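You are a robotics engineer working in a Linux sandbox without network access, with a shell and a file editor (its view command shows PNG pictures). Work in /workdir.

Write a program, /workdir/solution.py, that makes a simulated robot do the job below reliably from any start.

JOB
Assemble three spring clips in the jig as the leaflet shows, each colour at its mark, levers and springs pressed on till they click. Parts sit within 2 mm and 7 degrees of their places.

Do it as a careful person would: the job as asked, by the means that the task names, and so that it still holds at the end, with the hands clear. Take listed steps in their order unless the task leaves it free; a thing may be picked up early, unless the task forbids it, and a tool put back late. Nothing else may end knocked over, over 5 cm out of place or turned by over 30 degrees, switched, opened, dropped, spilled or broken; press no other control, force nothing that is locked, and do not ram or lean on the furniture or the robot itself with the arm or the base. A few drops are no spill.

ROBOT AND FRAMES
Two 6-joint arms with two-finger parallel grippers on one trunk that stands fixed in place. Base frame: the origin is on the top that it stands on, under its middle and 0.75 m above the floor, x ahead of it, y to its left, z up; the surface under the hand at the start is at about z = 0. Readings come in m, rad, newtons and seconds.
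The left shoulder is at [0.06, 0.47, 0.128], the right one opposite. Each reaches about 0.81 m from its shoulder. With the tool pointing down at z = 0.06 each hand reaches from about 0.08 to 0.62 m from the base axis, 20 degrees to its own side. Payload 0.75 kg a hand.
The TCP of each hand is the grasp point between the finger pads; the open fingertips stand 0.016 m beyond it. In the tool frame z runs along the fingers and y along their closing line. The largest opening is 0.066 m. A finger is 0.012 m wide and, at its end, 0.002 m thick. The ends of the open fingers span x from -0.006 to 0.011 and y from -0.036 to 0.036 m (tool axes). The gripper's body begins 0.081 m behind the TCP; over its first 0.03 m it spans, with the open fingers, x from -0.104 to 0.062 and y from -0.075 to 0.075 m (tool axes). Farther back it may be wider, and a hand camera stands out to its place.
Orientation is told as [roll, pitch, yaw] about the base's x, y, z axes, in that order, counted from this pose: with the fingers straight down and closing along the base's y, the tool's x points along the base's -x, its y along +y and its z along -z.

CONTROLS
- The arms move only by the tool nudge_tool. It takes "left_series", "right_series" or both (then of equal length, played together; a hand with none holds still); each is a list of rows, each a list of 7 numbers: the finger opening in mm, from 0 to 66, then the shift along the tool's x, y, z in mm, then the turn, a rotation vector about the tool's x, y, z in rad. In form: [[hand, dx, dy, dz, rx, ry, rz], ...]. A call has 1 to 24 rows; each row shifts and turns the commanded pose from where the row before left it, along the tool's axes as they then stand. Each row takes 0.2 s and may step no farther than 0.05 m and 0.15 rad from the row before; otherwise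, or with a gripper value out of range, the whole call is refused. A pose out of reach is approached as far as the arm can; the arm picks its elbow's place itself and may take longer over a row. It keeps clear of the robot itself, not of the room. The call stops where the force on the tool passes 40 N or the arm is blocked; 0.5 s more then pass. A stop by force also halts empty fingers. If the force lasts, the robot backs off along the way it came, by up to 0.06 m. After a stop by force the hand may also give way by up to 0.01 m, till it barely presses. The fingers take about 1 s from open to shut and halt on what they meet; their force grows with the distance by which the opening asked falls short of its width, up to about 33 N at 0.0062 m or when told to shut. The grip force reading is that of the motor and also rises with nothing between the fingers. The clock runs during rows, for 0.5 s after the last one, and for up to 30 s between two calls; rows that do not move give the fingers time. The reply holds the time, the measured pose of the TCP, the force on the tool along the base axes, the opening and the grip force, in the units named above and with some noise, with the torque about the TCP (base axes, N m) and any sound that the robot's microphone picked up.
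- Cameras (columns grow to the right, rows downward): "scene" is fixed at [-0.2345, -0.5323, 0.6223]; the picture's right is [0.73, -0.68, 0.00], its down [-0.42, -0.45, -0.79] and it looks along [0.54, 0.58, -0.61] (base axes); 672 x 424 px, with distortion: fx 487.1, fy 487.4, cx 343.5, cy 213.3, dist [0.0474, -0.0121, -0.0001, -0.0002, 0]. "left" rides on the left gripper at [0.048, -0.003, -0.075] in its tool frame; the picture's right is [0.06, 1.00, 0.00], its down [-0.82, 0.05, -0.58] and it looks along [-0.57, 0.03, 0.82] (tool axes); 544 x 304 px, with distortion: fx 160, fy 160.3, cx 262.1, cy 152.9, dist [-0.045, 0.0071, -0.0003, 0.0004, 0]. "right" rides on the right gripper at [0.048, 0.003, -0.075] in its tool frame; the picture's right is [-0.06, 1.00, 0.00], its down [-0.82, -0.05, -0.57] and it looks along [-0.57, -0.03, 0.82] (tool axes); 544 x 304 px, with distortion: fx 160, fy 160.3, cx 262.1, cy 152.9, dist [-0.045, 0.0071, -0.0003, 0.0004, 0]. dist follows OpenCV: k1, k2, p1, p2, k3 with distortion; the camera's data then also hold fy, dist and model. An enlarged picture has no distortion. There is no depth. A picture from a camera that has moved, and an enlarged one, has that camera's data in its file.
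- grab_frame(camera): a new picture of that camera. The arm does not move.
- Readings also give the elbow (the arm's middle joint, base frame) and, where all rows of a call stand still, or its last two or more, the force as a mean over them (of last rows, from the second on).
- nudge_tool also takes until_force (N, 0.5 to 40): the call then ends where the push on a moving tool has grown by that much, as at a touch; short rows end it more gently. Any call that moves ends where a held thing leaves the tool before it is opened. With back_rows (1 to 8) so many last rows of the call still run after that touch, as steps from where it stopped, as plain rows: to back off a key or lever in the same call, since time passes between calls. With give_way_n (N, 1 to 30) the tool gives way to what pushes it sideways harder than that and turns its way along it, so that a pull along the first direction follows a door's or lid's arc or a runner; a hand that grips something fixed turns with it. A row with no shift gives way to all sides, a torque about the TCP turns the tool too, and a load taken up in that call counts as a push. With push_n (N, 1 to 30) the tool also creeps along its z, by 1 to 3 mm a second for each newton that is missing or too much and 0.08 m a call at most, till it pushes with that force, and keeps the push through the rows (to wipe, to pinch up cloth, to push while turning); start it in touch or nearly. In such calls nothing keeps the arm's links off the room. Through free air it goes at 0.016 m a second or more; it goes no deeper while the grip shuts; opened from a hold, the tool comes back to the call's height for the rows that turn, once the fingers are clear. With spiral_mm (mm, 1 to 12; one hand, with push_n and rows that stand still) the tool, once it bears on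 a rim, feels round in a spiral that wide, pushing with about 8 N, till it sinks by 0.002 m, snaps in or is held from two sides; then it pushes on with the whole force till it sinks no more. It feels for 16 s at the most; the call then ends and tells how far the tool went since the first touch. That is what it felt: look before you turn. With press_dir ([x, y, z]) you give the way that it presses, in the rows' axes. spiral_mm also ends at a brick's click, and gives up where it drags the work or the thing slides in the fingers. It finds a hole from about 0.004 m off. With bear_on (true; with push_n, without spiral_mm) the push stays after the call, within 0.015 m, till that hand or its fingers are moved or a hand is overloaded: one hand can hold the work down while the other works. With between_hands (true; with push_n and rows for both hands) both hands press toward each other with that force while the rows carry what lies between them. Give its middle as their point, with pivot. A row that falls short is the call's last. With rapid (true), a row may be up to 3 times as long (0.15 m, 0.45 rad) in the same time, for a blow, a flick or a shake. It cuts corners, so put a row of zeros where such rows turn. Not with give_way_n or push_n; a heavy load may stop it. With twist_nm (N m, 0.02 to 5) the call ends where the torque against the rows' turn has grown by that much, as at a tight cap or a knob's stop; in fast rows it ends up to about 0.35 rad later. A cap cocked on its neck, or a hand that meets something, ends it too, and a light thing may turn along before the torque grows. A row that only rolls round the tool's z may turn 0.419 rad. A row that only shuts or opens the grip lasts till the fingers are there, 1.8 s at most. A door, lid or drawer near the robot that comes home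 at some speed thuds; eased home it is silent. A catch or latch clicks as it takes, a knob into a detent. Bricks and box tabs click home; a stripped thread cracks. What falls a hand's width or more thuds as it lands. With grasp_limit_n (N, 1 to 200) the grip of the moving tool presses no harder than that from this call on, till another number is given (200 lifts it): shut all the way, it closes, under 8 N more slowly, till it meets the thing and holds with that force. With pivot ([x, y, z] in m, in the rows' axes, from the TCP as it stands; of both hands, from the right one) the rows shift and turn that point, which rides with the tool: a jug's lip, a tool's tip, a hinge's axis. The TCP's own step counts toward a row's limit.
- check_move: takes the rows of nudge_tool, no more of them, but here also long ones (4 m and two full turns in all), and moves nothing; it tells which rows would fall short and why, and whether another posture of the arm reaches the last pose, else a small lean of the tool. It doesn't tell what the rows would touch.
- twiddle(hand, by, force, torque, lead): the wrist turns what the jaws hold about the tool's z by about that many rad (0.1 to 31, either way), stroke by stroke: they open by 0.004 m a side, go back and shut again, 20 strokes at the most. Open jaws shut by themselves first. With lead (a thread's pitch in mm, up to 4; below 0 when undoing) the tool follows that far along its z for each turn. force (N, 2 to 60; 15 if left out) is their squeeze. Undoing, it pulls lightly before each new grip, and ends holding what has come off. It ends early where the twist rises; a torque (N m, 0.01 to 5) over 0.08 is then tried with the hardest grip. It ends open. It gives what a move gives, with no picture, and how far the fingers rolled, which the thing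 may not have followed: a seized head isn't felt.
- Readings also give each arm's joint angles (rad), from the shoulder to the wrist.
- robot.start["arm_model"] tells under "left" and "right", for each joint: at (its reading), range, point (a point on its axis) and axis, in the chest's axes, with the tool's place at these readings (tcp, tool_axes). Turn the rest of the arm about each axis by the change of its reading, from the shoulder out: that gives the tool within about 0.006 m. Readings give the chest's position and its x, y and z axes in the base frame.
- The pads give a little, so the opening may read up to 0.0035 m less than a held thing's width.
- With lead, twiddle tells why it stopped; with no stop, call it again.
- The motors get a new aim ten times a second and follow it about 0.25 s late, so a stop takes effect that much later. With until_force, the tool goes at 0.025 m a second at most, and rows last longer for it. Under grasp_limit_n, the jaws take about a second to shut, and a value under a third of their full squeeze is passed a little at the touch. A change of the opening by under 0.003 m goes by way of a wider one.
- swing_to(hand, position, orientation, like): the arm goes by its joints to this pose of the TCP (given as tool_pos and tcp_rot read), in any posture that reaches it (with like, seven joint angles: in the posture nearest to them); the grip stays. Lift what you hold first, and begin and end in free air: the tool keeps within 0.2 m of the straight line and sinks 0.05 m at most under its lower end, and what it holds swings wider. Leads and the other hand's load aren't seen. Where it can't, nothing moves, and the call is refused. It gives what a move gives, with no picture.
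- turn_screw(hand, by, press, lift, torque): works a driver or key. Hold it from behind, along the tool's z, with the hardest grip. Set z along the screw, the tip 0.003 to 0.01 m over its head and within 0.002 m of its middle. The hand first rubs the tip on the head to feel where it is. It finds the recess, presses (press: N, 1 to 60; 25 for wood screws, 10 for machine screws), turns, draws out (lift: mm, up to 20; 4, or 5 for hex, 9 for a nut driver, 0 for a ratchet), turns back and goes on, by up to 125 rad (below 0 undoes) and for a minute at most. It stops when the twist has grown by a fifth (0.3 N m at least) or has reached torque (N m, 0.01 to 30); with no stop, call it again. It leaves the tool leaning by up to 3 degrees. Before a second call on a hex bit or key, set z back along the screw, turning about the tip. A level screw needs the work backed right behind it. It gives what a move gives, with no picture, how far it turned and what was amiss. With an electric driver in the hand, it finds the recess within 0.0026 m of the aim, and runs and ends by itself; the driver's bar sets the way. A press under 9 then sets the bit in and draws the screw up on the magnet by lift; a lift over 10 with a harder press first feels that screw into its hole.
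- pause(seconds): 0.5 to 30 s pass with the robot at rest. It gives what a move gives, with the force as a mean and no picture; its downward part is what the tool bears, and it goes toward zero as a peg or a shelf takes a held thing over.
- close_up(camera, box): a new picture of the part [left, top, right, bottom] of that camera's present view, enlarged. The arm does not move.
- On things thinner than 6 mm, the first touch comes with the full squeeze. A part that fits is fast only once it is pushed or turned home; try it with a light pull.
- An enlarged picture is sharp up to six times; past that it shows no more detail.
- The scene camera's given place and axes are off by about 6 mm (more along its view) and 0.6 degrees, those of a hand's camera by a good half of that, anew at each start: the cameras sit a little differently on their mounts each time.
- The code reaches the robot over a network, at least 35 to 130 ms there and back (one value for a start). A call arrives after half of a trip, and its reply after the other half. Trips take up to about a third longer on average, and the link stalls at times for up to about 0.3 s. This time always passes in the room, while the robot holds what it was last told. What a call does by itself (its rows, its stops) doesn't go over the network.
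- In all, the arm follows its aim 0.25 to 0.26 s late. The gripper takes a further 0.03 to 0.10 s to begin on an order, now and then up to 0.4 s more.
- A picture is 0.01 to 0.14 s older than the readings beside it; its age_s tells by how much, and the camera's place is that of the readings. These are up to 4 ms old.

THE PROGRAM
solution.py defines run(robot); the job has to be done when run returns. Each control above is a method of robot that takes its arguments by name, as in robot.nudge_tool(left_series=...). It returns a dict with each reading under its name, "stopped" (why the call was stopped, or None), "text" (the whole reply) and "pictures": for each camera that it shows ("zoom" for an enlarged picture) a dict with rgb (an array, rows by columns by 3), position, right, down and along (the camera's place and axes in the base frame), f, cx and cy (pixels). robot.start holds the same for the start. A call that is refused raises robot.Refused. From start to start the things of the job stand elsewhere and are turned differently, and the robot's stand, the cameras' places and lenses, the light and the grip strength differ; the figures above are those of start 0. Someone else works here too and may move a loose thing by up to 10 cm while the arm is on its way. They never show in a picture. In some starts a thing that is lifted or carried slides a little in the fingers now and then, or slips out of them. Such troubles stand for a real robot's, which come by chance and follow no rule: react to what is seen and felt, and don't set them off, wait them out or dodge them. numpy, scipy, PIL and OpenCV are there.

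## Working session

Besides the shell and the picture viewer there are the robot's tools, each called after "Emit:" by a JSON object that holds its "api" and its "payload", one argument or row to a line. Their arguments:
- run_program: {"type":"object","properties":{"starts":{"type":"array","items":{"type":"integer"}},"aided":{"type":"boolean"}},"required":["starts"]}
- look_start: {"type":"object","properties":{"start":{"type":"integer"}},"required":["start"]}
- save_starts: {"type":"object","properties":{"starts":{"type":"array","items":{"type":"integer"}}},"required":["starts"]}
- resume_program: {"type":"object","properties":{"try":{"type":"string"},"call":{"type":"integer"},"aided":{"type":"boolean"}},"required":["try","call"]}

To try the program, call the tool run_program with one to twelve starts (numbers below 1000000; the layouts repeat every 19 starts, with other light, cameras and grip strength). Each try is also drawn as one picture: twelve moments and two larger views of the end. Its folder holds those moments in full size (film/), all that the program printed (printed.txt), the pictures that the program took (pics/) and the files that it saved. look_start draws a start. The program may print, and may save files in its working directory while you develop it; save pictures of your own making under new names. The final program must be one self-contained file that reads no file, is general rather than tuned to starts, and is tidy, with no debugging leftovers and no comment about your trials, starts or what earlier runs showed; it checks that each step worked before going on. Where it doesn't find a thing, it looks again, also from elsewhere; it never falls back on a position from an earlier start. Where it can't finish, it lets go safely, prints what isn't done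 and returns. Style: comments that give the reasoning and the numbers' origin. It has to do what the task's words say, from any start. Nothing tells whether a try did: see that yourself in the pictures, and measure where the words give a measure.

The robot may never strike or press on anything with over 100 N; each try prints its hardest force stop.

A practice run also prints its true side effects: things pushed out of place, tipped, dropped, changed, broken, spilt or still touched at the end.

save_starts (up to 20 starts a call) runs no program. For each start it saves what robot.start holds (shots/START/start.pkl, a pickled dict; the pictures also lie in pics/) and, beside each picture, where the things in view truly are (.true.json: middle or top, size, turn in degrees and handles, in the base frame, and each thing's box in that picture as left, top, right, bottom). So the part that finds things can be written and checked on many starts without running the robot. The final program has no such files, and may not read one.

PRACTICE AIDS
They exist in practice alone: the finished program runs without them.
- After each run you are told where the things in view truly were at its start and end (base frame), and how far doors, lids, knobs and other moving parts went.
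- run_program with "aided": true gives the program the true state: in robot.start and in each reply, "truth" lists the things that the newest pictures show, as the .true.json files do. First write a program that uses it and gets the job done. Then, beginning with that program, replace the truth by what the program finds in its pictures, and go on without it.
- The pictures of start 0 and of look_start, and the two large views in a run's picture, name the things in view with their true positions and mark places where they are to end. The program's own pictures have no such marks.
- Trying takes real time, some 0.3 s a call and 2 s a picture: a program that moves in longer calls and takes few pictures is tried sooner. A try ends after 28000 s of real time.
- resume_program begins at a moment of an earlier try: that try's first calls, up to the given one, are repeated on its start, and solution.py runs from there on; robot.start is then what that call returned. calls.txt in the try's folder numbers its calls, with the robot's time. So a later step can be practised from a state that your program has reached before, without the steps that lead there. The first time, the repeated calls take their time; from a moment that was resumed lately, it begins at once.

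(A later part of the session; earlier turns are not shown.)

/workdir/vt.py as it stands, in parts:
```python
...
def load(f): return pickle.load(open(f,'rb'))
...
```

Emit:
{"api": "run_program", "payload": {
  "starts": [100,101,103,104,106,107,110,111],
  "aided": true
}}

```text
start 100: the program ran to its end; ended at 1029 s after 698 calls; force stops 0; side effects: none; picture: runs/034_start100/film.png
truly, at the start (base frame, m): large clip base middle [0.321, 0.269, 0.021], turned -27.0 degrees; large clip base middle [0.298, 0.227, 0.021], turned 148.0 degrees; large clip base middle [0.28, 0.181, 0.021], turned -31.0 degrees; red clip lever middle [0.154, -0.196, 0.017], turned -23.0 degrees; large clip spring middle [0.348, 0.043, 0.006], turned -169.0 degrees; yellow clip lever middle [0.125, -0.237, 0.017], turned -17.0 degrees; large clip spring middle [0.347, -0.149, 0.006], turned -64.0 degrees; blue clip lever middle [0.16, -0.148, 0.017], turned 162.0 degrees; large clip spring middle [0.3, -0.177, 0.006], turned -85.0 degrees; leaflet middle [0.544, -0.014, 0.133], turned -80.0 degrees; ribbed parts board middle [0.3, 0.225, 0.008], turned -119.0 degrees; ribbed parts board middle [0.146, -0.194, 0.008], turned -110.0 degrees; brass thumb nut middle [0.245, 0.45, 0.009], turned 90.0 degrees; brass thumb nut middle [0.18, 0.45, 0.009], turned 90.0 degrees; thick black washer middle [0.41, 0.463, 0.016], turned -90.0 degrees; copper sprue bush middle [0.41, 0.515, 0.019], turned -90.0 degrees
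truly, at the end (base frame, m): large clip base middle [0.231, -0.062, 0.026], turned 0.0 degrees; large clip base middle [0.231, 0.0, 0.026], turned 0.0 degrees; large clip base middle [0.231, 0.063, 0.026], turned 0.0 degrees; red clip lever middle [0.226, 0.063, 0.027], turned 0.0 degrees; large clip spring middle [0.218, 0.063, 0.026], turned -179.0 degrees; yellow clip lever middle [0.227, 0.0, 0.027], turned 0.0 degrees; large clip spring middle [0.219, 0.0, 0.026], turned 180.0 degrees; blue clip lever middle [0.227, -0.062, 0.027], turned 0.0 degrees; large clip spring middle [0.218, -0.062, 0.026], turned -1.0 degrees; ribbed parts board middle [0.301, 0.224, 0.008], turned -118.0 degrees; ribbed parts board middle [0.146, -0.194, 0.008], turned -110.0 degrees; brass thumb nut middle [0.245, 0.45, 0.009], turned 90.0 degrees; brass thumb nut middle [0.18, 0.45, 0.009], turned 90.0 degrees; brass core insert middle [0.25, 0.525, 0.008], turned -80.0 degrees; black core insert middle [0.18, 0.525, 0.008], turned -87.0 degrees; thick black washer middle [0.41, 0.463, 0.016], turned -90.0 degrees
All three clips are assembled.

start 101: the program ran to its end; ended at 958 s after 645 calls; force stops 0; side effects: none; picture: runs/034_start101/film.png
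truly, at the start (base frame, m): large clip base middle [0.333, 0.224, 0.021], turned 6.0 degrees; large clip base middle [0.336, 0.176, 0.021], turned -179.0 degrees; large clip base middle [0.346, 0.128, 0.021], turned 2.0 degrees; red clip lever middle [0.241, -0.276, 0.017], turned -33.0 degrees; large clip spring middle [0.353, -0.047, 0.006], turned 6.0 degrees; yellow clip lever middle [0.206, -0.311, 0.017], turned -27.0 degrees; large clip spring middle [0.356, -0.095, 0.006], turned -36.0 degrees; blue clip lever middle [0.256, -0.23, 0.017], turned 152.0 degrees; large clip spring middle [0.49, -0.243, 0.006], turned 24.0 degrees; ribbed parts board middle [0.234, -0.272, 0.008], turned -120.0 degrees; ribbed parts board middle [0.338, 0.176, 0.008], turned -86.0 degrees; leaflet middle [0.539, 0.02, 0.133], turned -93.0 degrees; brass thumb nut middle [0.295, 0.4, 0.009], turned 90.0 degrees; brass thumb nut middle [0.23, 0.4, 0.009], turned 90.0 degrees; thick black washer middle [0.46, 0.413, 0.016], turned -90.0 degrees; copper sprue bush middle [0.46, 0.465, 0.019], turned -90.0 degrees
truly, at the end (base frame, m): large clip base middle [0.281, 0.012, 0.026], turned 0.0 degrees; large clip base middle [0.281, -0.05, 0.026], turned 0.0 degrees; large clip base middle [0.281, -0.112, 0.026], turned 0.0 degrees; red clip lever middle [0.277, 0.012, 0.027], turned 0.0 degrees; large clip spring middle [0.268, 0.012, 0.026], turned 178.0 degrees; yellow clip lever middle [0.277, -0.05, 0.027], turned 0.0 degrees; large clip spring middle [0.268, -0.05, 0.026], turned 180.0 degrees; blue clip lever middle [0.268, -0.146, 0.012], turned 54.0 degrees; large clip spring middle [0.49, -0.243, 0.006], turned 24.0 degrees; ribbed parts board middle [0.234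, -0.272, 0.008], turned -120.0 degrees; brass thumb nut middle [0.23, 0.4, 0.009], turned 90.0 degrees; brass thumb nut middle [0.295, 0.4, 0.009], turned 90.0 degrees; ribbed parts board middle [0.338, 0.176, 0.008], turned -86.0 degrees; black core insert middle [0.23, 0.475, 0.008], turned -87.0 degrees; brass core insert middle [0.3, 0.475, 0.008], turned -80.0 degrees; brass core insert middle [0.23, 0.535, 0.008], turned -85.0 degrees
Not done: the blue lever at the blue mark (a finger has landed on something beside the blue lever); the spring at the blue mark (what it goes on is missing)

start 103: the program ran to its end; ended at 1074 s after 751 calls; force stops 0; side effects: none; picture: runs/034_start103/film.png
truly, at the start (base frame, m): large clip base middle [0.201, 0.25, 0.021], turned -7.0 degrees; large clip base middle [0.193, 0.202, 0.021], turned 168.0 degrees; large clip base middle [0.191, 0.154, 0.021], turned -11.0 degrees; red clip lever middle [0.321, -0.294, 0.017], turned 25.0 degrees; large clip spring middle [0.316, 0.166, 0.006], turned 175.0 degrees; yellow clip lever middle [0.332, -0.342, 0.017], turned 31.0 degrees; large clip spring middle [0.434, -0.205, 0.006], turned 104.0 degrees; blue clip lever middle [0.29, -0.256, 0.017], turned -150.0 degrees; large clip spring middle [0.445, -0.339, 0.006], turned 55.0 degrees; leaflet middle [0.509, 0.047, 0.133], turned -101.0 degrees; ribbed parts board middle [0.196, 0.202, 0.008], turned -99.0 degrees; ribbed parts board middle [0.314, -0.297, 0.008], turned -62.0 degrees; brass thumb nut middle [0.295, 0.4, 0.009], turned 90.0 degrees; brass thumb nut middle [0.23, 0.4, 0.009], turned 90.0 degrees; thick black washer middle [0.46, 0.413, 0.016], turned -90.0 degrees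; brass core insert middle [0.3, 0.475, 0.008], turned -80.0 degrees
truly, at the end (base frame, m): large clip base middle [0.281, 0.013, 0.026], turned 0.0 degrees; large clip base middle [0.281, -0.112, 0.026], turned 0.0 degrees; large clip base middle [0.281, -0.051, 0.026], turned 0.0 degrees; red clip lever middle [0.277, 0.013, 0.027], turned 0.0 degrees; large clip spring middle [0.268, 0.012, 0.026], turned 1.0 degrees; yellow clip lever middle [0.277, -0.051, 0.027], turned 0.0 degrees; large clip spring middle [0.268, -0.112, 0.026], turned 180.0 degrees; blue clip lever middle [0.277, -0.112, 0.027], turned 0.0 degrees; large clip spring middle [0.268, -0.05, 0.026], turned -179.0 degrees; ribbed parts board middle [0.314, -0.297, 0.008], turned -62.0 degrees; ribbed parts board middle [0.196, 0.202, 0.008], turned -99.0 degrees; brass thumb nut middle [0.23, 0.4, 0.009], turned 90.0 degrees; brass thumb nut middle [0.295, 0.4, 0.009], turned 90.0 degrees; brass core insert middle [0.3, 0.475, 0.008], turned -80.0 degrees; thick black washer middle [0.46, 0.413, 0.016], turned -90.0 degrees; steel locating ring middle [0.38, 0.5, 0.005], turned -90.0 degrees
All three clips are assembled.

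start 104: the program ran to its end; ended at 2973 s after 2363 calls; force stops 0; side effects: none; picture: runs/034_start104/film.png
truly, at the start (base frame, m): large clip base middle [0.272, 0.224, 0.021], turned 13.0 degrees; large clip base middle [0.281, 0.177, 0.021], turned -172.0 degrees; large clip base middle [0.296, 0.13, 0.021], turned 9.0 degrees; red clip lever middle [0.219, -0.28, 0.017], turned 26.0 degrees; large clip spring middle [0.407, 0.136, 0.006], turned -75.0 degrees; yellow clip lever middle [0.231, -0.328, 0.017], turned 32.0 degrees; large clip spring middle [0.378, -0.247, 0.006], turned 6.0 degrees; blue clip lever middle [0.187, -0.243, 0.017], turned -149.0 degrees; large clip spring middle [0.329, -0.234, 0.006], turned -31.0 degrees; ribbed parts board middle [0.283, 0.177, 0.008], turned -79.0 degrees; leaflet middle [0.543, 0.075, 0.133], turned -88.0 degrees; ribbed parts board middle [0.212, -0.284, 0.008], turned -61.0 degrees; brass thumb nut middle [0.295, 0.4, 0.009], turned 90.0 degrees; brass thumb nut middle [0.23, 0.4, 0.009], turned 90.0 degrees; thick black washer middle [0.46, 0.413, 0.016], turned -90.0 degrees; brass core insert middle [0.3, 0.475, 0.008], turned -80.0 degrees
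truly, at the end (base frame, m): large clip base middle [0.282, 0.013, 0.026], turned 0.0 degrees; large clip base middle [0.278, -0.112, 0.034], turned -4.0 degrees; large clip base middle [0.282, -0.112, 0.026], turned 0.0 degrees; red clip lever middle [0.278, 0.013, 0.027], turned 0.0 degrees; large clip spring middle [0.269, 0.013, 0.026], turned -180.0 degrees; yellow clip lever middle [0.231, -0.328, 0.017], turned 32.0 degrees; large clip spring middle [0.378, -0.247, 0.006], turned 6.0 degrees; blue clip lever middle [0.187, -0.243, 0.017], turned -149.0 degrees; large clip spring middle [0.329, -0.234, 0.006], turned -31.0 degrees; ribbed parts board middle [0.212, -0.284, 0.008], turned -61.0 degrees; brass thumb nut middle [0.23, 0.4, 0.009], turned 90.0 degrees; ribbed parts board middle [0.283, 0.177, 0.008], turned -79.0 degrees; brass thumb nut middle [0.295, 0.4, 0.009], turned 90.0 degrees; black core insert middle [0.23, 0.475, 0.008], turned -87.0 degrees; brass core insert middle [0.3, 0.475, 0.008], turned -80.0 degrees; brass core insert middle [0.23, 0.535, 0.008], turned -85.0 degrees
Not done: the base at the yellow mark (practice: given up); the blue lever at the blue mark (the hand does not get to the blue lever); the yellow lever at the yellow mark (what it goes on is missing); the spring at the blue mark (what it goes on is missing); the spring at the yellow mark (what it goes on is missing)

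start 106: the program ran to its end; ended at 2207 s after 1617 calls; force stops 0; side effects: none; picture: runs/034_start106/film.png
truly, at the start (base frame, m): large clip base middle [0.188, 0.22, 0.021], turned -23.0 degrees; large clip base middle [0.167, 0.177, 0.021], turned 152.0 degrees; large clip base middle [0.151, 0.13, 0.021], turned -27.0 degrees; red clip lever middle [0.216, -0.315, 0.017], turned 28.0 degrees; large clip spring middle [0.264, 0.14, 0.006], turned 74.0 degrees; yellow clip lever middle [0.23, -0.362, 0.017], turned 34.0 degrees; large clip spring middle [0.327, -0.061, 0.006], turned 136.0 degrees; blue clip lever middle [0.182, -0.279, 0.017], turned -147.0 degrees; large clip spring middle [0.17, -0.195, 0.006], turned -151.0 degrees; leaflet middle [0.521, 0.004, 0.133], turned -73.0 degrees; ribbed parts board middle [0.169, 0.175, 0.008], turned -115.0 degrees; ribbed parts board middle [0.209, -0.319, 0.008], turned -59.0 degrees; brass thumb nut middle [0.245, 0.4, 0.009], turned 90.0 degrees; brass thumb nut middle [0.18, 0.4, 0.009], turned 90.0 degrees; thick black washer middle [0.41, 0.413, 0.016], turned -90.0 degrees; copper sprue bush middle [0.41, 0.465, 0.019], turned -90.0 degrees
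truly, at the end (base frame, m): large clip base middle [0.231, -0.05, 0.019], turned -1.0 degrees; large clip base middle [0.231, -0.113, 0.026], turned 0.0 degrees; large clip base middle [0.151, 0.13, 0.021], turned -27.0 degrees; red clip lever middle [0.216, -0.315, 0.017], turned 28.0 degrees; large clip spring middle [0.218, -0.112, 0.026], turned -1.0 degrees; yellow clip lever middle [0.23, -0.362, 0.017], turned 34.0 degrees; large clip spring middle [0.326, -0.027, 0.004], turned 44.0 degrees; blue clip lever middle [0.227, -0.113, 0.027], turned -1.0 degrees; large clip spring middle [0.17, -0.195, 0.006], turned -151.0 degrees; ribbed parts board middle [0.209, -0.319, 0.008], turned -59.0 degrees; ribbed parts board middle [0.169, 0.175, 0.008], turned -115.0 degrees; thick black washer middle [0.41, 0.413, 0.016], turned -90.0 degrees; copper sprue bush middle [0.41, 0.465, 0.019], turned -90.0 degrees; wooden bush holder middle [0.41, 0.465, 0.009], turned -90.0 degrees; thick black washer middle [0.41, 0.517, 0.016], turned -90.0 degrees; leaflet middle [0.521, 0.004, 0.133], turned -73.0 degrees
Not done: the base at the red mark (the base does not go home); the base at the yellow mark (the base does not go home); the red lever at the red mark (what it goes on is missing); the yellow lever at the yellow mark (what it goes on is missing); the spring at the red mark (what it goes on is missing); the spring at the yellow mark (what it goes on is missing)

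start 107: the program ran to its end; ended at 1018 s after 706 calls; force stops 0; side effects: none; picture: runs/034_start107/film.png
truly, at the start (base frame, m): large clip base middle [0.22, 0.226, 0.021], turned -23.0 degrees; large clip base middle [0.199, 0.183, 0.021], turned 152.0 degrees; large clip base middle [0.184, 0.136, 0.021], turned -27.0 degrees; red clip lever middle [0.165, -0.302, 0.017], turned -36.0 degrees; large clip spring middle [0.364, 0.164, 0.006], turned -94.0 degrees; yellow clip lever middle [0.128, -0.335, 0.017], turned -30.0 degrees; large clip spring middle [0.409, -0.224, 0.006], turned 55.0 degrees; blue clip lever middle [0.182, -0.256, 0.017], turned 149.0 degrees; large clip spring middle [0.374, -0.287, 0.006], turned -117.0 degrees; ribbed parts board middle [0.201, 0.181, 0.008], turned -115.0 degrees; leaflet middle [0.561, -0.081, 0.133], turned -91.0 degrees; ribbed parts board middle [0.158, -0.297, 0.008], turned -123.0 degrees; brass thumb nut middle [0.295, 0.4, 0.009], turned 90.0 degrees; brass thumb nut middle [0.23, 0.4, 0.009], turned 90.0 degrees; thick black washer middle [0.46, 0.413, 0.016], turned -90.0 degrees; brass core insert middle [0.3, 0.475, 0.008], turned -80.0 degrees
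truly, at the end (base frame, m): large clip base middle [0.281, 0.012, 0.026], turned 0.0 degrees; large clip base middle [0.281, -0.112, 0.026], turned 0.0 degrees; large clip base middle [0.281, -0.05, 0.026], turned 0.0 degrees; red clip lever middle [0.277, 0.012, 0.027], turned 0.0 degrees; large clip spring middle [0.268, 0.012, 0.026], turned -2.0 degrees; yellow clip lever middle [0.277, -0.05, 0.027], turned 0.0 degrees; large clip spring middle [0.268, -0.05, 0.026], turned -180.0 degrees; blue clip lever middle [0.277, -0.112, 0.027], turned 0.0 degrees; large clip spring middle [0.268, -0.112, 0.026], turned 0.0 degrees; ribbed parts board middle [0.158, -0.297, 0.008], turned -123.0 degrees; ribbed parts board middle [0.201, 0.181, 0.008], turned -115.0 degrees; brass thumb nut middle [0.23, 0.4, 0.009], turned 90.0 degrees; brass thumb nut middle [0.295, 0.4, 0.009], turned 90.0 degrees; black core insert middle [0.23, 0.475, 0.008], turned -87.0 degrees; brass core insert middle [0.3, 0.475, 0.008], turned -80.0 degrees; brass core insert middle [0.23, 0.535, 0.008], turned -85.0 degrees
All three clips are assembled.

start 110: the program ran to its end; ended at 937 s after 673 calls; force stops 0; side effects: none; picture: runs/034_start110/film.png
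truly, at the start (base frame, m): large clip base middle [0.135, 0.18, 0.021], turned 24.0 degrees; large clip base middle [0.152, 0.136, 0.021], turned -161.0 degrees; large clip base middle [0.176, 0.093, 0.021], turned 20.0 degrees; red clip lever middle [0.333, -0.301, 0.017], turned 26.0 degrees; large clip spring middle [0.37, -0.046, 0.006], turned -17.0 degrees; yellow clip lever middle [0.345, -0.349, 0.017], turned 32.0 degrees; large clip spring middle [0.407, -0.102, 0.006], turned -142.0 degrees; blue clip lever middle [0.301, -0.264, 0.017], turned -149.0 degrees; large clip spring middle [0.305, -0.193, 0.006], turned -143.0 degrees; ribbed parts board middle [0.326, -0.305, 0.008], turned -61.0 degrees; ribbed parts board middle [0.154, 0.136, 0.008], turned -68.0 degrees; leaflet middle [0.575, -0.083, 0.133], turned -90.0 degrees; brass thumb nut middle [0.295, 0.4, 0.009], turned 90.0 degrees; brass thumb nut middle [0.23, 0.4, 0.009], turned 90.0 degrees; thick black washer middle [0.46, 0.413, 0.016], turned -90.0 degrees; brass core insert middle [0.3, 0.475, 0.008], turned -80.0 degrees
truly, at the end (base frame, m): large clip base middle [0.281, -0.05, 0.026], turned 0.0 degrees; large clip base middle [0.281, -0.112, 0.026], turned 0.0 degrees; large clip base middle [0.281, 0.012, 0.026], turned 0.0 degrees; red clip lever middle [0.277, 0.012, 0.027], turned 0.0 degrees; large clip spring middle [0.331, -0.119, 0.004], turned 178.0 degrees; yellow clip lever middle [0.277, -0.05, 0.027], turned -1.0 degrees; large clip spring middle [0.268, 0.012, 0.026], turned 0.0 degrees; blue clip lever middle [0.277, -0.112, 0.027], turned 0.0 degrees; large clip spring middle [0.268, -0.112, 0.026], turned 180.0 degrees; ribbed parts board middle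 [0.326, -0.305, 0.008], turned -61.0 degrees; brass thumb nut middle [0.23, 0.4, 0.009], turned 90.0 degrees; brass thumb nut middle [0.295, 0.4, 0.009], turned 90.0 degrees; ribbed parts board middle [0.154, 0.136, 0.008], turned -68.0 degrees; black core insert middle [0.23, 0.475, 0.008], turned -87.0 degrees; brass core insert middle [0.3, 0.475, 0.008], turned -80.0 degrees; brass core insert middle [0.23, 0.535, 0.008], turned -85.0 degrees
Not done: the spring at the yellow mark (practice: given up)

start 111: the program ran to its end; ended at 1001 s after 726 calls; force stops 0; side effects: none; picture: runs/034_start111/film.png
truly, at the start (base frame, m): large clip base middle [0.198, 0.26, 0.021], turned 7.0 degrees; large clip base middle [0.202, 0.212, 0.021], turned -178.0 degrees; large clip base middle [0.212, 0.164, 0.021], turned 3.0 degrees; red clip lever middle [0.187, -0.306, 0.017], turned -1.0 degrees; large clip spring middle [0.361, -0.016, 0.006], turned -21.0 degrees; yellow clip lever middle [0.176, -0.354, 0.017], turned 5.0 degrees; large clip spring middle [0.292, -0.188, 0.006], turned 30.0 degrees; blue clip lever middle [0.175, -0.259, 0.017], turned -176.0 degrees; large clip spring middle [0.279, -0.273, 0.006], turned -157.0 degrees; ribbed parts board middle [0.204, 0.212, 0.008], turned -85.0 degrees; ribbed parts board middle [0.179, -0.306, 0.008], turned -88.0 degrees; leaflet middle [0.572, -0.14, 0.133], turned -93.0 degrees; brass thumb nut middle [0.295, 0.4, 0.009], turned 90.0 degrees; brass thumb nut middle [0.23, 0.4, 0.009], turned 90.0 degrees; thick black washer middle [0.46, 0.413, 0.016], turned -90.0 degrees; brass core insert middle [0.3, 0.475, 0.008], turned -80.0 degrees
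truly, at the end (base frame, m): large clip base middle [0.281, 0.012, 0.026], turned 0.0 degrees; large clip base middle [0.281, -0.05, 0.026], turned 0.0 degrees; large clip base middle [0.281, -0.112, 0.026], turned 0.0 degrees; red clip lever middle [0.277, 0.012, 0.027], turned 1.0 degrees; large clip spring middle [0.269, 0.012, 0.026], turned -180.0 degrees; yellow clip lever middle [0.277, -0.05, 0.027], turned 0.0 degrees; large clip spring middle [0.302, -0.225, 0.004], turned -97.0 degrees; blue clip lever middle [0.277, -0.112, 0.027], turned 0.0 degrees; large clip spring middle [0.268, -0.112, 0.026], turned -180.0 degrees; ribbed parts board middle [0.179, -0.307, 0.008], turned -88.0 degrees; ribbed parts board middle [0.204, 0.212, 0.008], turned -85.0 degrees; brass thumb nut middle [0.23, 0.4, 0.009], turned 90.0 degrees; brass thumb nut middle [0.295, 0.4, 0.009], turned 90.0 degrees; black core insert middle [0.23, 0.475, 0.008], turned -87.0 degrees; brass core insert middle [0.3, 0.475, 0.008], turned -80.0 degrees; brass core insert middle [0.23, 0.535, 0.008], turned -85.0 degrees
Not done: the spring at the yellow mark (practice: given up)
```

```bash
cd /workdir; for s in 101 104 106; do echo == $s; grep -E "DROP|TRUTH|TROUBLE|RESULT|located|grasp " runs/034_start$s/say.txt | cut -c1-170 | head -48; done
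```

```text
== 101
[28 46s] located base left [352. 226.] (339.29 221.38 15.50 | 0.0 0.0 8.0)
[30 46s] grasp 0 0
[60 84s] RESULT base 0 False (-0.34 62.40 0.00 | 0.0 0.0 0.3)
[62 88s] located base left [365. 127.] (350.60 123.74 14.65 | 0.0 0.0 3.6)
[64 88s] grasp 0 0
[87 125s] located base right [181.  40.] (180.91 42.97 -0.74 | 0.0 0.0 -0.5)
[89 125s] grasp 0 0
[110 161s] DROP base 0.21 (201.19 5.21 60.01 | 0.3 -0.0 0.4)
[113 164s] TRUTH [([0.203, 0.007, 0.006], 1.0, 0)]
[113 164s] TROUBLE dropped for practice
[126 182s] located base right [203.   5.] (205.92 5.39 -0.50 | 0.0 0.0 0.4)
[128 182s] grasp 0 0
[164 233s] RESULT base 2 False (-0.22 -62.43 0.00 | 0.0 0.0 -0.0)
[167 240s] located base left [347. 180.] (342.05 173.83 14.11 | 0.0 0.0 -177.7)
[169 240s] grasp 0 0
[194 287s] located base right [181. -40.] (180.98 -35.24 -0.72 | 0.0 0.0 -0.7)
[196 287s] grasp 0 0
[226 325s] RESULT base 1 False (-0.15 -0.47 0.00 | 0.0 0.0 -0.1)
[228 330s] located red lever right [ 237. -280.] (241.62 -275.59 15.56 | 0.0 0.0 -33.1)
[230 330s] grasp 0 0
[280 405s] RESULT red lever 0 True (-4.73 61.55 5.40 | 0.0 0.0 0.3)
[282 409s] located blue lever right [ 255. -234.] (257.10 -229.99 15.30 | 0.0 0.0 151.9)
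[284 409s] grasp 0 0
[300 437s] DROP lever 0.69 (272.08 -148.04 57.51 | -0.1 -0.2 43.6)
[303 440s] TRUTH [([0.268, -0.146, 0.012], 54.0, 0)]
[303 440s] TROUBLE dropped for practice
[316 459s] located blue lever right [ 272. -148.] (269.73 -146.48 10.35 | 0.0 0.0 53.7)
[318 459s] grasp 0 0
[326 471s] TROUBLE a finger has landed on something beside the blue lever
[342 498s] located blue lever right [ 271. -147.] (269.72 -146.98 10.52 | 0.0 0.0 53.8)
[344 498s] grasp 1 0
[355 515s] TROUBLE a finger has landed on something beside the blue lever
[372 545s] located blue lever right [ 269. -146.] (269.46 -146.84 10.34 | 0.0 0.0 53.8)
[374 545s] grasp 0 0
[382 557s] TROUBLE a finger has landed on something beside the blue lever
[398 584s] located blue lever right [ 269. -146.] (269.56 -146.83 10.31 | 0.0 0.0 53.8)
[400 584s] grasp 1 0
[411 602s] TROUBLE a finger has landed on something beside the blue lever
[428 632s] located blue lever right [ 269. -145.] (270.02 -146.77 10.43 | 0.0 0.0 53.8)
[430 632s] grasp 0 0
[438 645s] TROUBLE a finger has landed on something beside the blue lever
[454 672s] located blue lever right [ 268. -145.] (269.83 -146.58 10.38 | 0.0 0.0 53.8)
[456 672s] grasp 1 0
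[467 690s] TROUBLE a finger has landed on something beside the blue lever
[484 720s] located blue lever right [ 268. -145.] (269.57 -146.54 10.40 | 0.0 0.0 54.0)
[486 720s] grasp 0 0
[496 736s] located yellow lever right [ 210. -315.] (206.01 -310.40 15.85 | 0.0 0.0 -26.9)
[498 736s] grasp 0 0
== 104
[28 44s] located base left [269. 224.] (271.65 222.99 17.45 | 0.0 0.0 13.3)
[30 44s] grasp 0 0
[48 73s] DROP base 0.54 (272.53 108.26 55.52 | 0.2 -0.0 4.4)
[51 76s] TRUTH [([0.285, 0.105, 0.017], -58.0, 30), ([0.296, 0.132, 0.021], 9.0, 0)]
[51 76s] TROUBLE dropped for practice
[64 92s] located base left [273. 107.] (296.70 132.14 19.02 | 0.0 0.0 9.1)
[66 92s] grasp 0 0
[74 103s] TROUBLE a finger has landed on something beside the base
[86 120s] located base left [273. 107.] (295.81 131.63 18.86 | 0.0 0.0 8.3)
[88 120s] grasp 1 0
[121 173s] located base left [308. 107.] (279.05 99.26 9.43 | 19.1 11.2 -47.4)
[123 173s] grasp 1 0
[135 190s] TROUBLE a finger has landed on something beside the base
[147 206s] located base left [276. 103.] (279.03 98.32 11.93 | 7.0 17.2 -45.3)
[149 206s] grasp 0 0
[179 246s] RESULT base 0 False (-0.04 62.45 0.00 | 0.0 0.0 0.0)
[181 250s] located base left [283. 181.] (280.74 176.93 17.34 | 0.0 0.0 -172.2)
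[183 250s] grasp 0 0
[210 296s] located base right [178.  40.] (176.24 34.82 5.33 | 0.0 0.0 1.7)
[212 296s] grasp 0 0
[241 329s] RESULT base 2 False (0.43 -62.15 0.00 | 0.0 0.0 -0.3)
[300 453s] TROUBLE no base is to be seen
[373 604s] located red lever right [ 218. -286.] (214.77 -274.35 17.33 | 0.0 0.0 26.7)
[375 604s] grasp 0 0
[386 617s] DROP lever 0.59 (254.91 -82.47 56.15 | 0.3 -0.6 11.5)
[389 620s] TRUTH []
[389 620s] TROUBLE dropped for practice
[464 747s] TROUBLE no red lever is to be seen
[478 769s] located red lever right [332. -89.] (329.78 -88.29 11.15 | -4.1 -17.7 -165.6)
[480 769s] grasp 1 0
[482 777s] TROUBLE the red lever is no longer where it was
[504 818s] located red lever right [ 381. -134.] (379.96 -133.45 4.08 | 0.0 0.0 -157.3)
[506 818s] grasp 0 0
[629 990s] TROUBLE the red lever does not go home
[716 1102s] TROUBLE the red lever does not go home
[809 1228s] TROUBLE the red lever does not go home
[923 1381s] TROUBLE the red lever does not go home
[1006 1494s] RESULT red lever 0 False (-3.41 62.80 5.40 | 0.0 0.0 0.9)
[1008 1499s] located blue lever right [ 189. -245.] (181.90 -238.61 18.02 | 0.0 0.0 -149.4)
[1010 1499s] grasp 0 0
[1156 1646s] TROUBLE the hand does not get to the blue lever
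[1169 1671s] located blue lever right [ 182. -238.] (181.30 -238.47 17.89 | 0.0 0.0 -149.6)
[1171 1671s] grasp 0 0
[1317 1819s] TROUBLE the hand does not get to the blue lever
[1330 1843s] located blue lever right [ 182. -239.] (181.36 -238.45 18.12 | 0.0 0.0 -149.5)
[1332 1843s] grasp 0 0
[1478 1991s] TROUBLE the hand does not get to the blue lever
[1491 2015s] located blue lever right [ 182. -239.] (181.49 -238.33 18.04 | 0.0 0.0 -149.3)
== 106
[28 42s] located base left [195. 208.] (188.48 212.74 13.50 | 0.0 0.0 -24.4)
[30 42s] grasp 0 0
[43 59s] DROP base 0.76 (216.04 51.56 56.71 | 0.0 -0.2 -7.1)
[46 62s] TRUTH [([0.224, 0.071, 0.006], -23.0, 175)]
[46 62s] TROUBLE dropped for practice
[59 78s] located base left [216.  50.] (223.53 63.85 7.94 | 0.0 0.0 -23.8)
[61 78s] grasp 0 0
[290 467s] TROUBLE the base does not go home
[367 575s] TROUBLE the base does not go home
[458 696s] TROUBLE the base does not go home
[526 783s] TROUBLE the base does not go home
[607 894s] TROUBLE the base does not go home
[675 981s] TROUBLE the base does not go home
[742 1067s] located base left [171. 170.] (166.31 169.18 14.24 | 0.0 0.0 150.9)
[744 1067s] grasp 0 0
[784 1138s] located base right [125.   0.] (128.00 10.98 0.60 | 0.0 0.0 2.3)
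[786 1138s] grasp 0 0
[816 1173s] RESULT base 2 False (0.00 -62.50 0.00 | 0.0 0.0 0.1)
[818 1176s] located base right [216.  15.] (233.56 13.19 23.07 | 0.0 0.0 -0.5)
[820 1176s] grasp 0 0
[927 1332s] TROUBLE the base does not go home
[997 1423s] TROUBLE the base does not go home
[1063 1507s] TROUBLE the base does not go home
[1129 1589s] TROUBLE the base does not go home
[1193 1666s] TROUBLE the base does not go home
[1258 1749s] TROUBLE the base does not go home
[1334 1849s] TROUBLE the base does not go home
[1403 1937s] located blue lever right [ 186. -279.] (183.02 -277.54 15.30 | 0.0 0.0 -146.9)
[1405 1937s] grasp 0 0
[1448 1993s] RESULT blue lever 2 True (-4.74 -62.42 5.40 | 0.0 0.0 -0.5)
[1450 1996s] located spring right [325. -69.] (327.43 -60.40 4.33 | 0.0 0.0 136.0)
[1452 1996s] grasp 0 0
[1466 2014s] DROP spring 0.42 (271.51 -86.46 60.21 | 0.7 0.9 -23.8)
[1469 2017s] TRUTH []
[1469 2017s] TROUBLE dropped for practice
[1492 2044s] located spring right [328. -27.] (329.62 -28.67 1.54 | 0.0 0.0 69.3)
[1494 2044s] grasp 0 0
[1496 2049s] TROUBLE the spring is no longer where it was
[1518 2078s] located spring right [330. -27.] (328.50 -28.50 3.77 | 0.0 0.0 53.0)
[1520 2078s] grasp 0 0
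[1522 2083s] TROUBLE the spring is no longer where it was
[1547 2118s] located spring left [265. 130.] (263.74 133.48 1.90 | 0.0 0.0 73.0)
[1549 2118s] grasp 0 0
[1575 2155s] located spring right [125.   0.] (126.18 7.81 5.95 | 0.0 0.0 1.4)
[1577 2155s] grasp 0 0
[1616 2203s] RESULT spring 2 True (-13.16 -62.35 0.50 | 0.0 0.0 -0.6)
```

```bash
cd /workdir; awk -F'[][ ]' '$2>=1000 && $2<=1175' runs/034_start104/say.txt | cut -c1-190 | head -60; grep -n -A12 "located blue" runs/031_start104/say.txt | cut -c1-190
```

```text
[1003 1491s]   settle False 26 calls 37s [-0.9 -0.1 -2.9] -> [-1.24  0.41  2.26 -6.71  1.64  5.17]
[1006 1494s]   jig 0.75 (279.28 -47.67 25.69 | 0.0 0.0 -0.4)
[1006 1494s]   fit lever 0.99 (-1.00 -2.08 -29.59 | -1.4 2.2 1.3)
[1006 1494s] red lever in seat (0.98 0.35 -0.34 | -0.2 1.8 0.8)
[1006 1494s] RESULT red lever 0 False (-3.41 62.80 5.40 | 0.0 0.0 0.9)
[1008 1499s]   fit lever 0.99 (-5.04 5.31 -76.65 | 0.9 -0.8 -149.2)
[1008 1499s] located blue lever right [ 189. -245.] (181.90 -238.61 18.02 | 0.0 0.0 -149.4)
[1010 1499s] grasp 0 0
[1013 1509s]   fit lever 0.98 (6.21 -0.54 -28.41 | 0.6 0.0 0.4)
[1015 1510s]   fit lever 0.99 (0.94 1.18 -25.45 | 0.8 -0.3 0.3)
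[1017 1511s]   fit lever 0.96 (-0.52 1.66 -6.53 | 0.7 -0.2 0.0)
[1043 1537s]   settle False 26 calls 26s [ 1.7 -0.8 -6.2] -> [ -0.41  -3.14   0.04 -19.36   2.    -2.05]
[1045 1538s]   fit lever 0.97 (3.72 5.21 -0.45 | 1.4 -1.3 0.2)
[1071 1564s]   settle False 26 calls 26s [-0.1 -6.1 -0.3] -> [ -0.5   -2.44   0.56 -15.85   4.83   0.41]
[1073 1565s]   fit lever 0.96 (4.05 3.95 -0.10 | 1.3 -1.2 -0.1)
[1099 1592s]   settle False 26 calls 26s [-1.  -5.2  0.1] -> [ -0.18  -2.87   0.75 -14.95   3.77   2.98]
[1101 1592s]   fit lever 0.98 (3.45 4.66 1.05 | 1.2 -1.2 0.1)
[1127 1618s]   settle False 26 calls 26s [-0.2 -5.5  1.3] -> [  0.17  -2.82   0.2  -14.74   5.16   6.87]
[1129 1619s]   fit lever 0.98 (3.70 4.47 -0.30 | 1.2 -1.1 0.2)
[1155 1646s]   settle False 26 calls 26s [-0.5 -5.5 -0.1] -> [ -0.82  -2.84  -0.06 -19.55   2.17   4.02]
[1156 1646s] TROUBLE the hand does not get to the blue lever
[1160 1657s]   jig 0.86 (278.47 -47.05 23.98 | -0.2 -0.0 -0.4)
[1163 1661s]   jig 0.76 (279.47 -46.69 23.96 | -0.0 -0.0 -0.5)
[1163 1661s]   fit lever 0.44 (-0.81 1.09 -19.61 | 10.2 1.5 -5.9)
[1163 1661s] blue lever in seat None
[1169 1671s]   fit lever 0.98 (-0.20 -0.54 -74.47 | 0.5 -0.2 -149.5)
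[1169 1671s] located blue lever right [ 182. -238.] (181.30 -238.47 17.89 | 0.0 0.0 -149.6)
[1171 1671s] grasp 0 0
[1174 1681s]   fit lever 0.99 (5.60 -0.86 -29.11 | 0.2 0.1 0.1)
134:[190 256s] located blue lever right (180.87 -239.18 18.58 | 0.0 0.0 -149.1)
135-[191 256s] leaflet
136-[192 256s] depth 0
137-[192 256s] grasp 0 0
138-[195 266s]   fit lever 0.98 (4.91 -1.15 -30.94 | 0.0 0.3 0.4)
139-[197 268s]   fit lever 0.97 (0.12 0.93 -9.36 | 0.1 0.1 0.2)
140-[199 270s]   settle True 2 calls 2s [ 0.8 -0.6 -9. ] -> [ 0.48 -0.57 -0.36 -0.29 -0.98 -2.47]
141-[201 271s]   fit lever 0.96 (0.22 0.92 -0.80 | 0.0 -0.1 -0.1)
142-[202 273s] held (0.23 0.00 -0.90 | 0.0 -0.0 0.0) 27.60
143-[206 283s]   fit lever 0.97 (-0.05 0.11 -0.89 | 0.1 -0.5 -1.0)
144-[206 283s]   jig 0.79 (278.68 -46.91 23.44 | -0.7 0.1 0.1)
145-[206 283s]   fit base 0.89 (4.88 1.44 -30.56 | -0.3 0.1 -0.0)
146-[206 283s] part in seat (-0.63 -1.51 24.25 | 0.5 -0.6 -1.0)
```

```bash
cd /workdir; python3 - <<'EOF'
import pickle,numpy as np
np.set_printoptions(precision=4,suppress=True,linewidth=200)
L=pickle.load(open('runs/034_start104/log.pkl','rb'))
for i in list(range(1009,1032))+[1043,1044,1046,1047,1048,1049]:
    n,kw,r=L[i]
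    if n=='nudge_tool':
        rows=list(kw.values())[0]
        print(i,len(rows),rows[0],r['right_tool_pos'],r['right_tcp_rot'],r['right_joint angles'],r['right_wrist_force'],[l for l in r['text'].split('\n') if not l.startswith(('t:','left','right','chest'))])
    else: print(i,n, r['text'][:300] if n=='check_move' else '')
print()
L=pickle.load(open('runs/031_start104/log.pkl','rb'))
for i in range(192,203):
    n,kw,r=L[i]
    if n=='nudge_tool':
        rows=list(kw.values())[0]
        print(i,len(rows),rows[0],r['right_tool_pos'],r['right_tcp_rot'],r['right_joint angles'],r['right_wrist_force'])
EOF
```

```text
1009 close_up 
1010 check_move every row is in reach
1011 24 [39.8, 1.2, 1.3, 3.6, -0.0099, 0.0008, -0.0951] [0.1829, -0.2427, 0.1099] [-0.031, -0.098, 2.347] [1.009, -0.281, 0.0, 2.278, 0.098, 1.093, -1.381] [-2.5, -3.0, 0.1] []
1012 16 [39.8, -0.2, -0.1, -0.0, -0.0005, 0.0002, -0.0994] [0.1825, -0.239, 0.0621] [-0.087, -0.009, -2.655] [1.023, -0.169, 0.0, 2.353, 0.099, 0.923, -2.665] [1.4, 0.1, 3.4] []
1013 close_up 
1014 2 [39.8, -4.3, -2.4, -3.3, 0.014, 0.0269, -0.0028] [0.1768, -0.2407, 0.0592] [-0.089, -0.001, -2.653] [1.04, -0.18, 0.0, 2.377, 0.096, 0.902, -2.649] [3.7, 4.8, 0.1] []
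1015 close_up 
1016 3 [39.8, -2.3, 2.9, 17.6, -0.0178, -0.0228, 0.0025] [0.176, -0.2409, 0.0404] [-0.084, -0.004, -2.653] [1.045, -0.133, 0.0, 2.407, 0.098, 0.829, -2.649] [1.4, 0.4, 2.9] []
1017 close_up 
1018 pause 
1019 2 [39.8, 3.1, -0.1, 6.3, 0.0017, 0.007, -0.0045] [0.1779, -0.2382, 0.0338] [-0.085, 0.005, -2.655] [1.047, -0.112, 0.0, 2.412, 0.098, 0.792, -2.649] [1.3, 0.1, 4.4] []
1020 2 [39.8, -1.1, 0.1, -2.9, 0.0039, 0.0056, -0.0021] [0.1777, -0.239, 0.0335] [-0.085, 0.003, -2.655] [1.047, -0.112, 0.0, 2.414, 0.098, 0.792, -2.649] [2.2, 2.3, -0.2] []
1021 2 [39.8, 3.1, -1.7, -2.0, 0.0047, 0.0077, -0.0004] [0.1773, -0.2396, 0.0336] [-0.082, 0.002, -2.651] [1.047, -0.112, 0.0, 2.414, 0.096, 0.798, -2.651] [0.0, 1.4, 0.0] []
1022 2 [39.8, -0.1, -0.2, -0.0, 0.0001, 0.0002, 0.0061] [0.1774, -0.2396, 0.0337] [-0.082, 0.002, -2.651] [1.047, -0.112, 0.0, 2.414, 0.096, 0.798, -2.651] [0.2, 1.4, -0.9] []
1023 2 [39.8, 0.0, 0.0, -0.1, 0.0001, 0.0002, 0.0003] [0.1774, -0.2395, 0.0337] [-0.082, 0.002, -2.651] [1.047, -0.112, 0.0, 2.414, 0.096, 0.796, -2.651] [-0.2, 0.1, -1.6] []
1024 2 [39.8, 0.0, -0.0, -0.0, 0.0001, 0.0001, -0.0002] [0.1775, -0.2394, 0.0338] [-0.082, 0.002, -2.651] [1.047, -0.112, 0.0, 2.414, 0.096, 0.796, -2.651] [0.2, 0.8, -0.3] []
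1025 2 [39.8, 0.0, -0.0, -0.0, 0.0, 0.0, 0.0001] [0.1775, -0.2394, 0.0338] [-0.084, 0.003, -2.651] [1.047, -0.112, 0.0, 2.414, 0.096, 0.796, -2.651] [0.1, 1.9, -0.6] []
1026 2 [39.8, 0.1, -0.0, -0.1, 0.0002, 0.0004, 0.0001] [0.1776, -0.2393, 0.0339] [-0.084, 0.003, -2.651] [1.047, -0.112, 0.0, 2.412, 0.096, 0.796, -2.651] [-0.4, 2.1, -0.3] []
1027 2 [39.8, -0.0, 0.0, -0.0, 0.0, -0.0, 0.0002] [0.1776, -0.2393, 0.0339] [-0.084, 0.003, -2.651] [1.047, -0.112, 0.0, 2.412, 0.096, 0.796, -2.651] [0.0, 1.4, -0.8] []
1028 2 [39.8, -0.0, 0.0, -0.0, 0.0, -0.0, -0.0] [0.1777, -0.2392, 0.034] [-0.084, 0.003, -2.651] [1.047, -0.113, 0.0, 2.412, 0.096, 0.796, -2.651] [1.3, 0.9, -0.7] []
1029 2 [39.8, 0.0, 0.0, -0.1, 0.0002, 0.0002, 0.0001] [0.1777, -0.2392, 0.034] [-0.084, 0.003, -2.651] [1.047, -0.113, 0.0, 2.412, 0.096, 0.796, -2.651] [0.6, 1.0, -0.8] []
1030 2 [39.8, 0.0, 0.0, -0.0, 0.0, 0.0, -0.0] [0.1777, -0.2391, 0.0341] [-0.084, 0.003, -2.651] [1.047, -0.113, 0.0, 2.412, 0.096, 0.796, -2.651] [0.3, 1.5, -1.2] []
1031 2 [39.8, 0.0, -0.0, -0.1, 0.0001, 0.0001, -0.0002] [0.1778, -0.2391, 0.0341] [-0.084, 0.003, -2.651] [1.045, -0.113, 0.0, 2.412, 0.096, 0.796, -2.651] [0.7, 1.2, -0.5] []
1043 2 [39.8, 0.1, 0.0, -0.1, 0.0001, 0.0003, -0.0] [0.178, -0.2387, 0.0342] [-0.086, 0.006, -2.653] [1.045, -0.113, 0.0, 2.412, 0.098, 0.794, -2.653] [0.8, 1.3, 0.3] []
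1044 1 [39.8, -0.3, -1.4, 2.0, 0.0125, 0.0069, -0.0011] [0.1785, -0.2363, 0.0345] [-0.096, 0.014, -2.658] [1.045, -0.113, 0.0, 2.414, 0.105, 0.782, -2.651] [1.3, 3.4, 0.9] []
1046 pause 
1047 2 [39.8, -0.5, 3.7, 2.3, -0.0231, -0.022, 0.0049] [0.1784, -0.2398, 0.0327] [-0.08, 0.003, -2.656] [1.045, -0.11, 0.0, 2.414, 0.091, 0.792, -2.646] [-1.9, -2.8, 0.5] []
1048 2 [39.8, 1.2, -1.0, -3.5, 0.0073, 0.0118, -0.0028] [0.1788, -0.2406, 0.0329] [-0.079, 0.002, -2.653] [1.044, -0.11, 0.0, 2.414, 0.093, 0.796, -2.651] [-0.9, 1.1, -1.4] []
1049 2 [39.8, -0.1, -0.2, -0.2, 0.0003, 0.0006, 0.0009] [0.1789, -0.2405, 0.0329] [-0.079, 0.003, -2.653] [1.042, -0.11, 0.0, 2.414, 0.093, 0.794, -2.651] [1.1, 2.4, -1.5] []

193 24 [39.8, -0.2, 2.9, -0.5, 0.0011, 0.006, -0.0949] [0.1753, -0.2378, 0.114] [-0.002, -0.091, 2.281] [1.045, -0.271, 0.0, 2.253, 0.093, 1.129, -1.276] [-0.9, -0.7, -2.3]
194 17 [39.8, 0.4, -0.2, -0.1, 0.0001, 0.0002, -0.0969] [0.1814, -0.2399, 0.0646] [-0.079, -0.014, -2.653] [1.028, -0.175, 0.0, 2.347, 0.091, 0.941, -2.655] [0.0, -0.6, 2.7]
196 3 [39.8, -5.1, 0.1, 15.0, -0.0032, 0.0031, -0.0019] [0.1767, -0.241, 0.043] [-0.075, -0.007, -2.655] [1.047, -0.134, 0.0, 2.396, 0.089, 0.848, -2.639] [0.8, 0.6, 3.1]
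199 2 [39.8, 1.0, 2.1, 7.9, -0.001, 0.0025, -0.0028] [0.177, -0.241, 0.0344] [-0.073, -0.007, -2.651] [1.047, -0.112, 0.0, 2.409, 0.089, 0.813, -2.644] [-0.1, 0.1, 4.0]
200 1 [39.8, 2.2, -3.4, -5.3, 0.0101, 0.0154, 0.0007] [0.177, -0.2411, 0.0344] [-0.072, -0.007, -2.653] [1.047, -0.112, 0.0, 2.409, 0.089, 0.813, -2.644] [1.1, 1.6, -1.0]
202 5 [0.0, 0.0, 0.0, 0.0, 0.0, 0.0, -0.0] [0.177, -0.2411, 0.0345] [-0.072, -0.007, -2.651] [1.047, -0.112, 0.0, 2.409, 0.089, 0.813, -2.644] [1.1, 1.7, -0.6]
```

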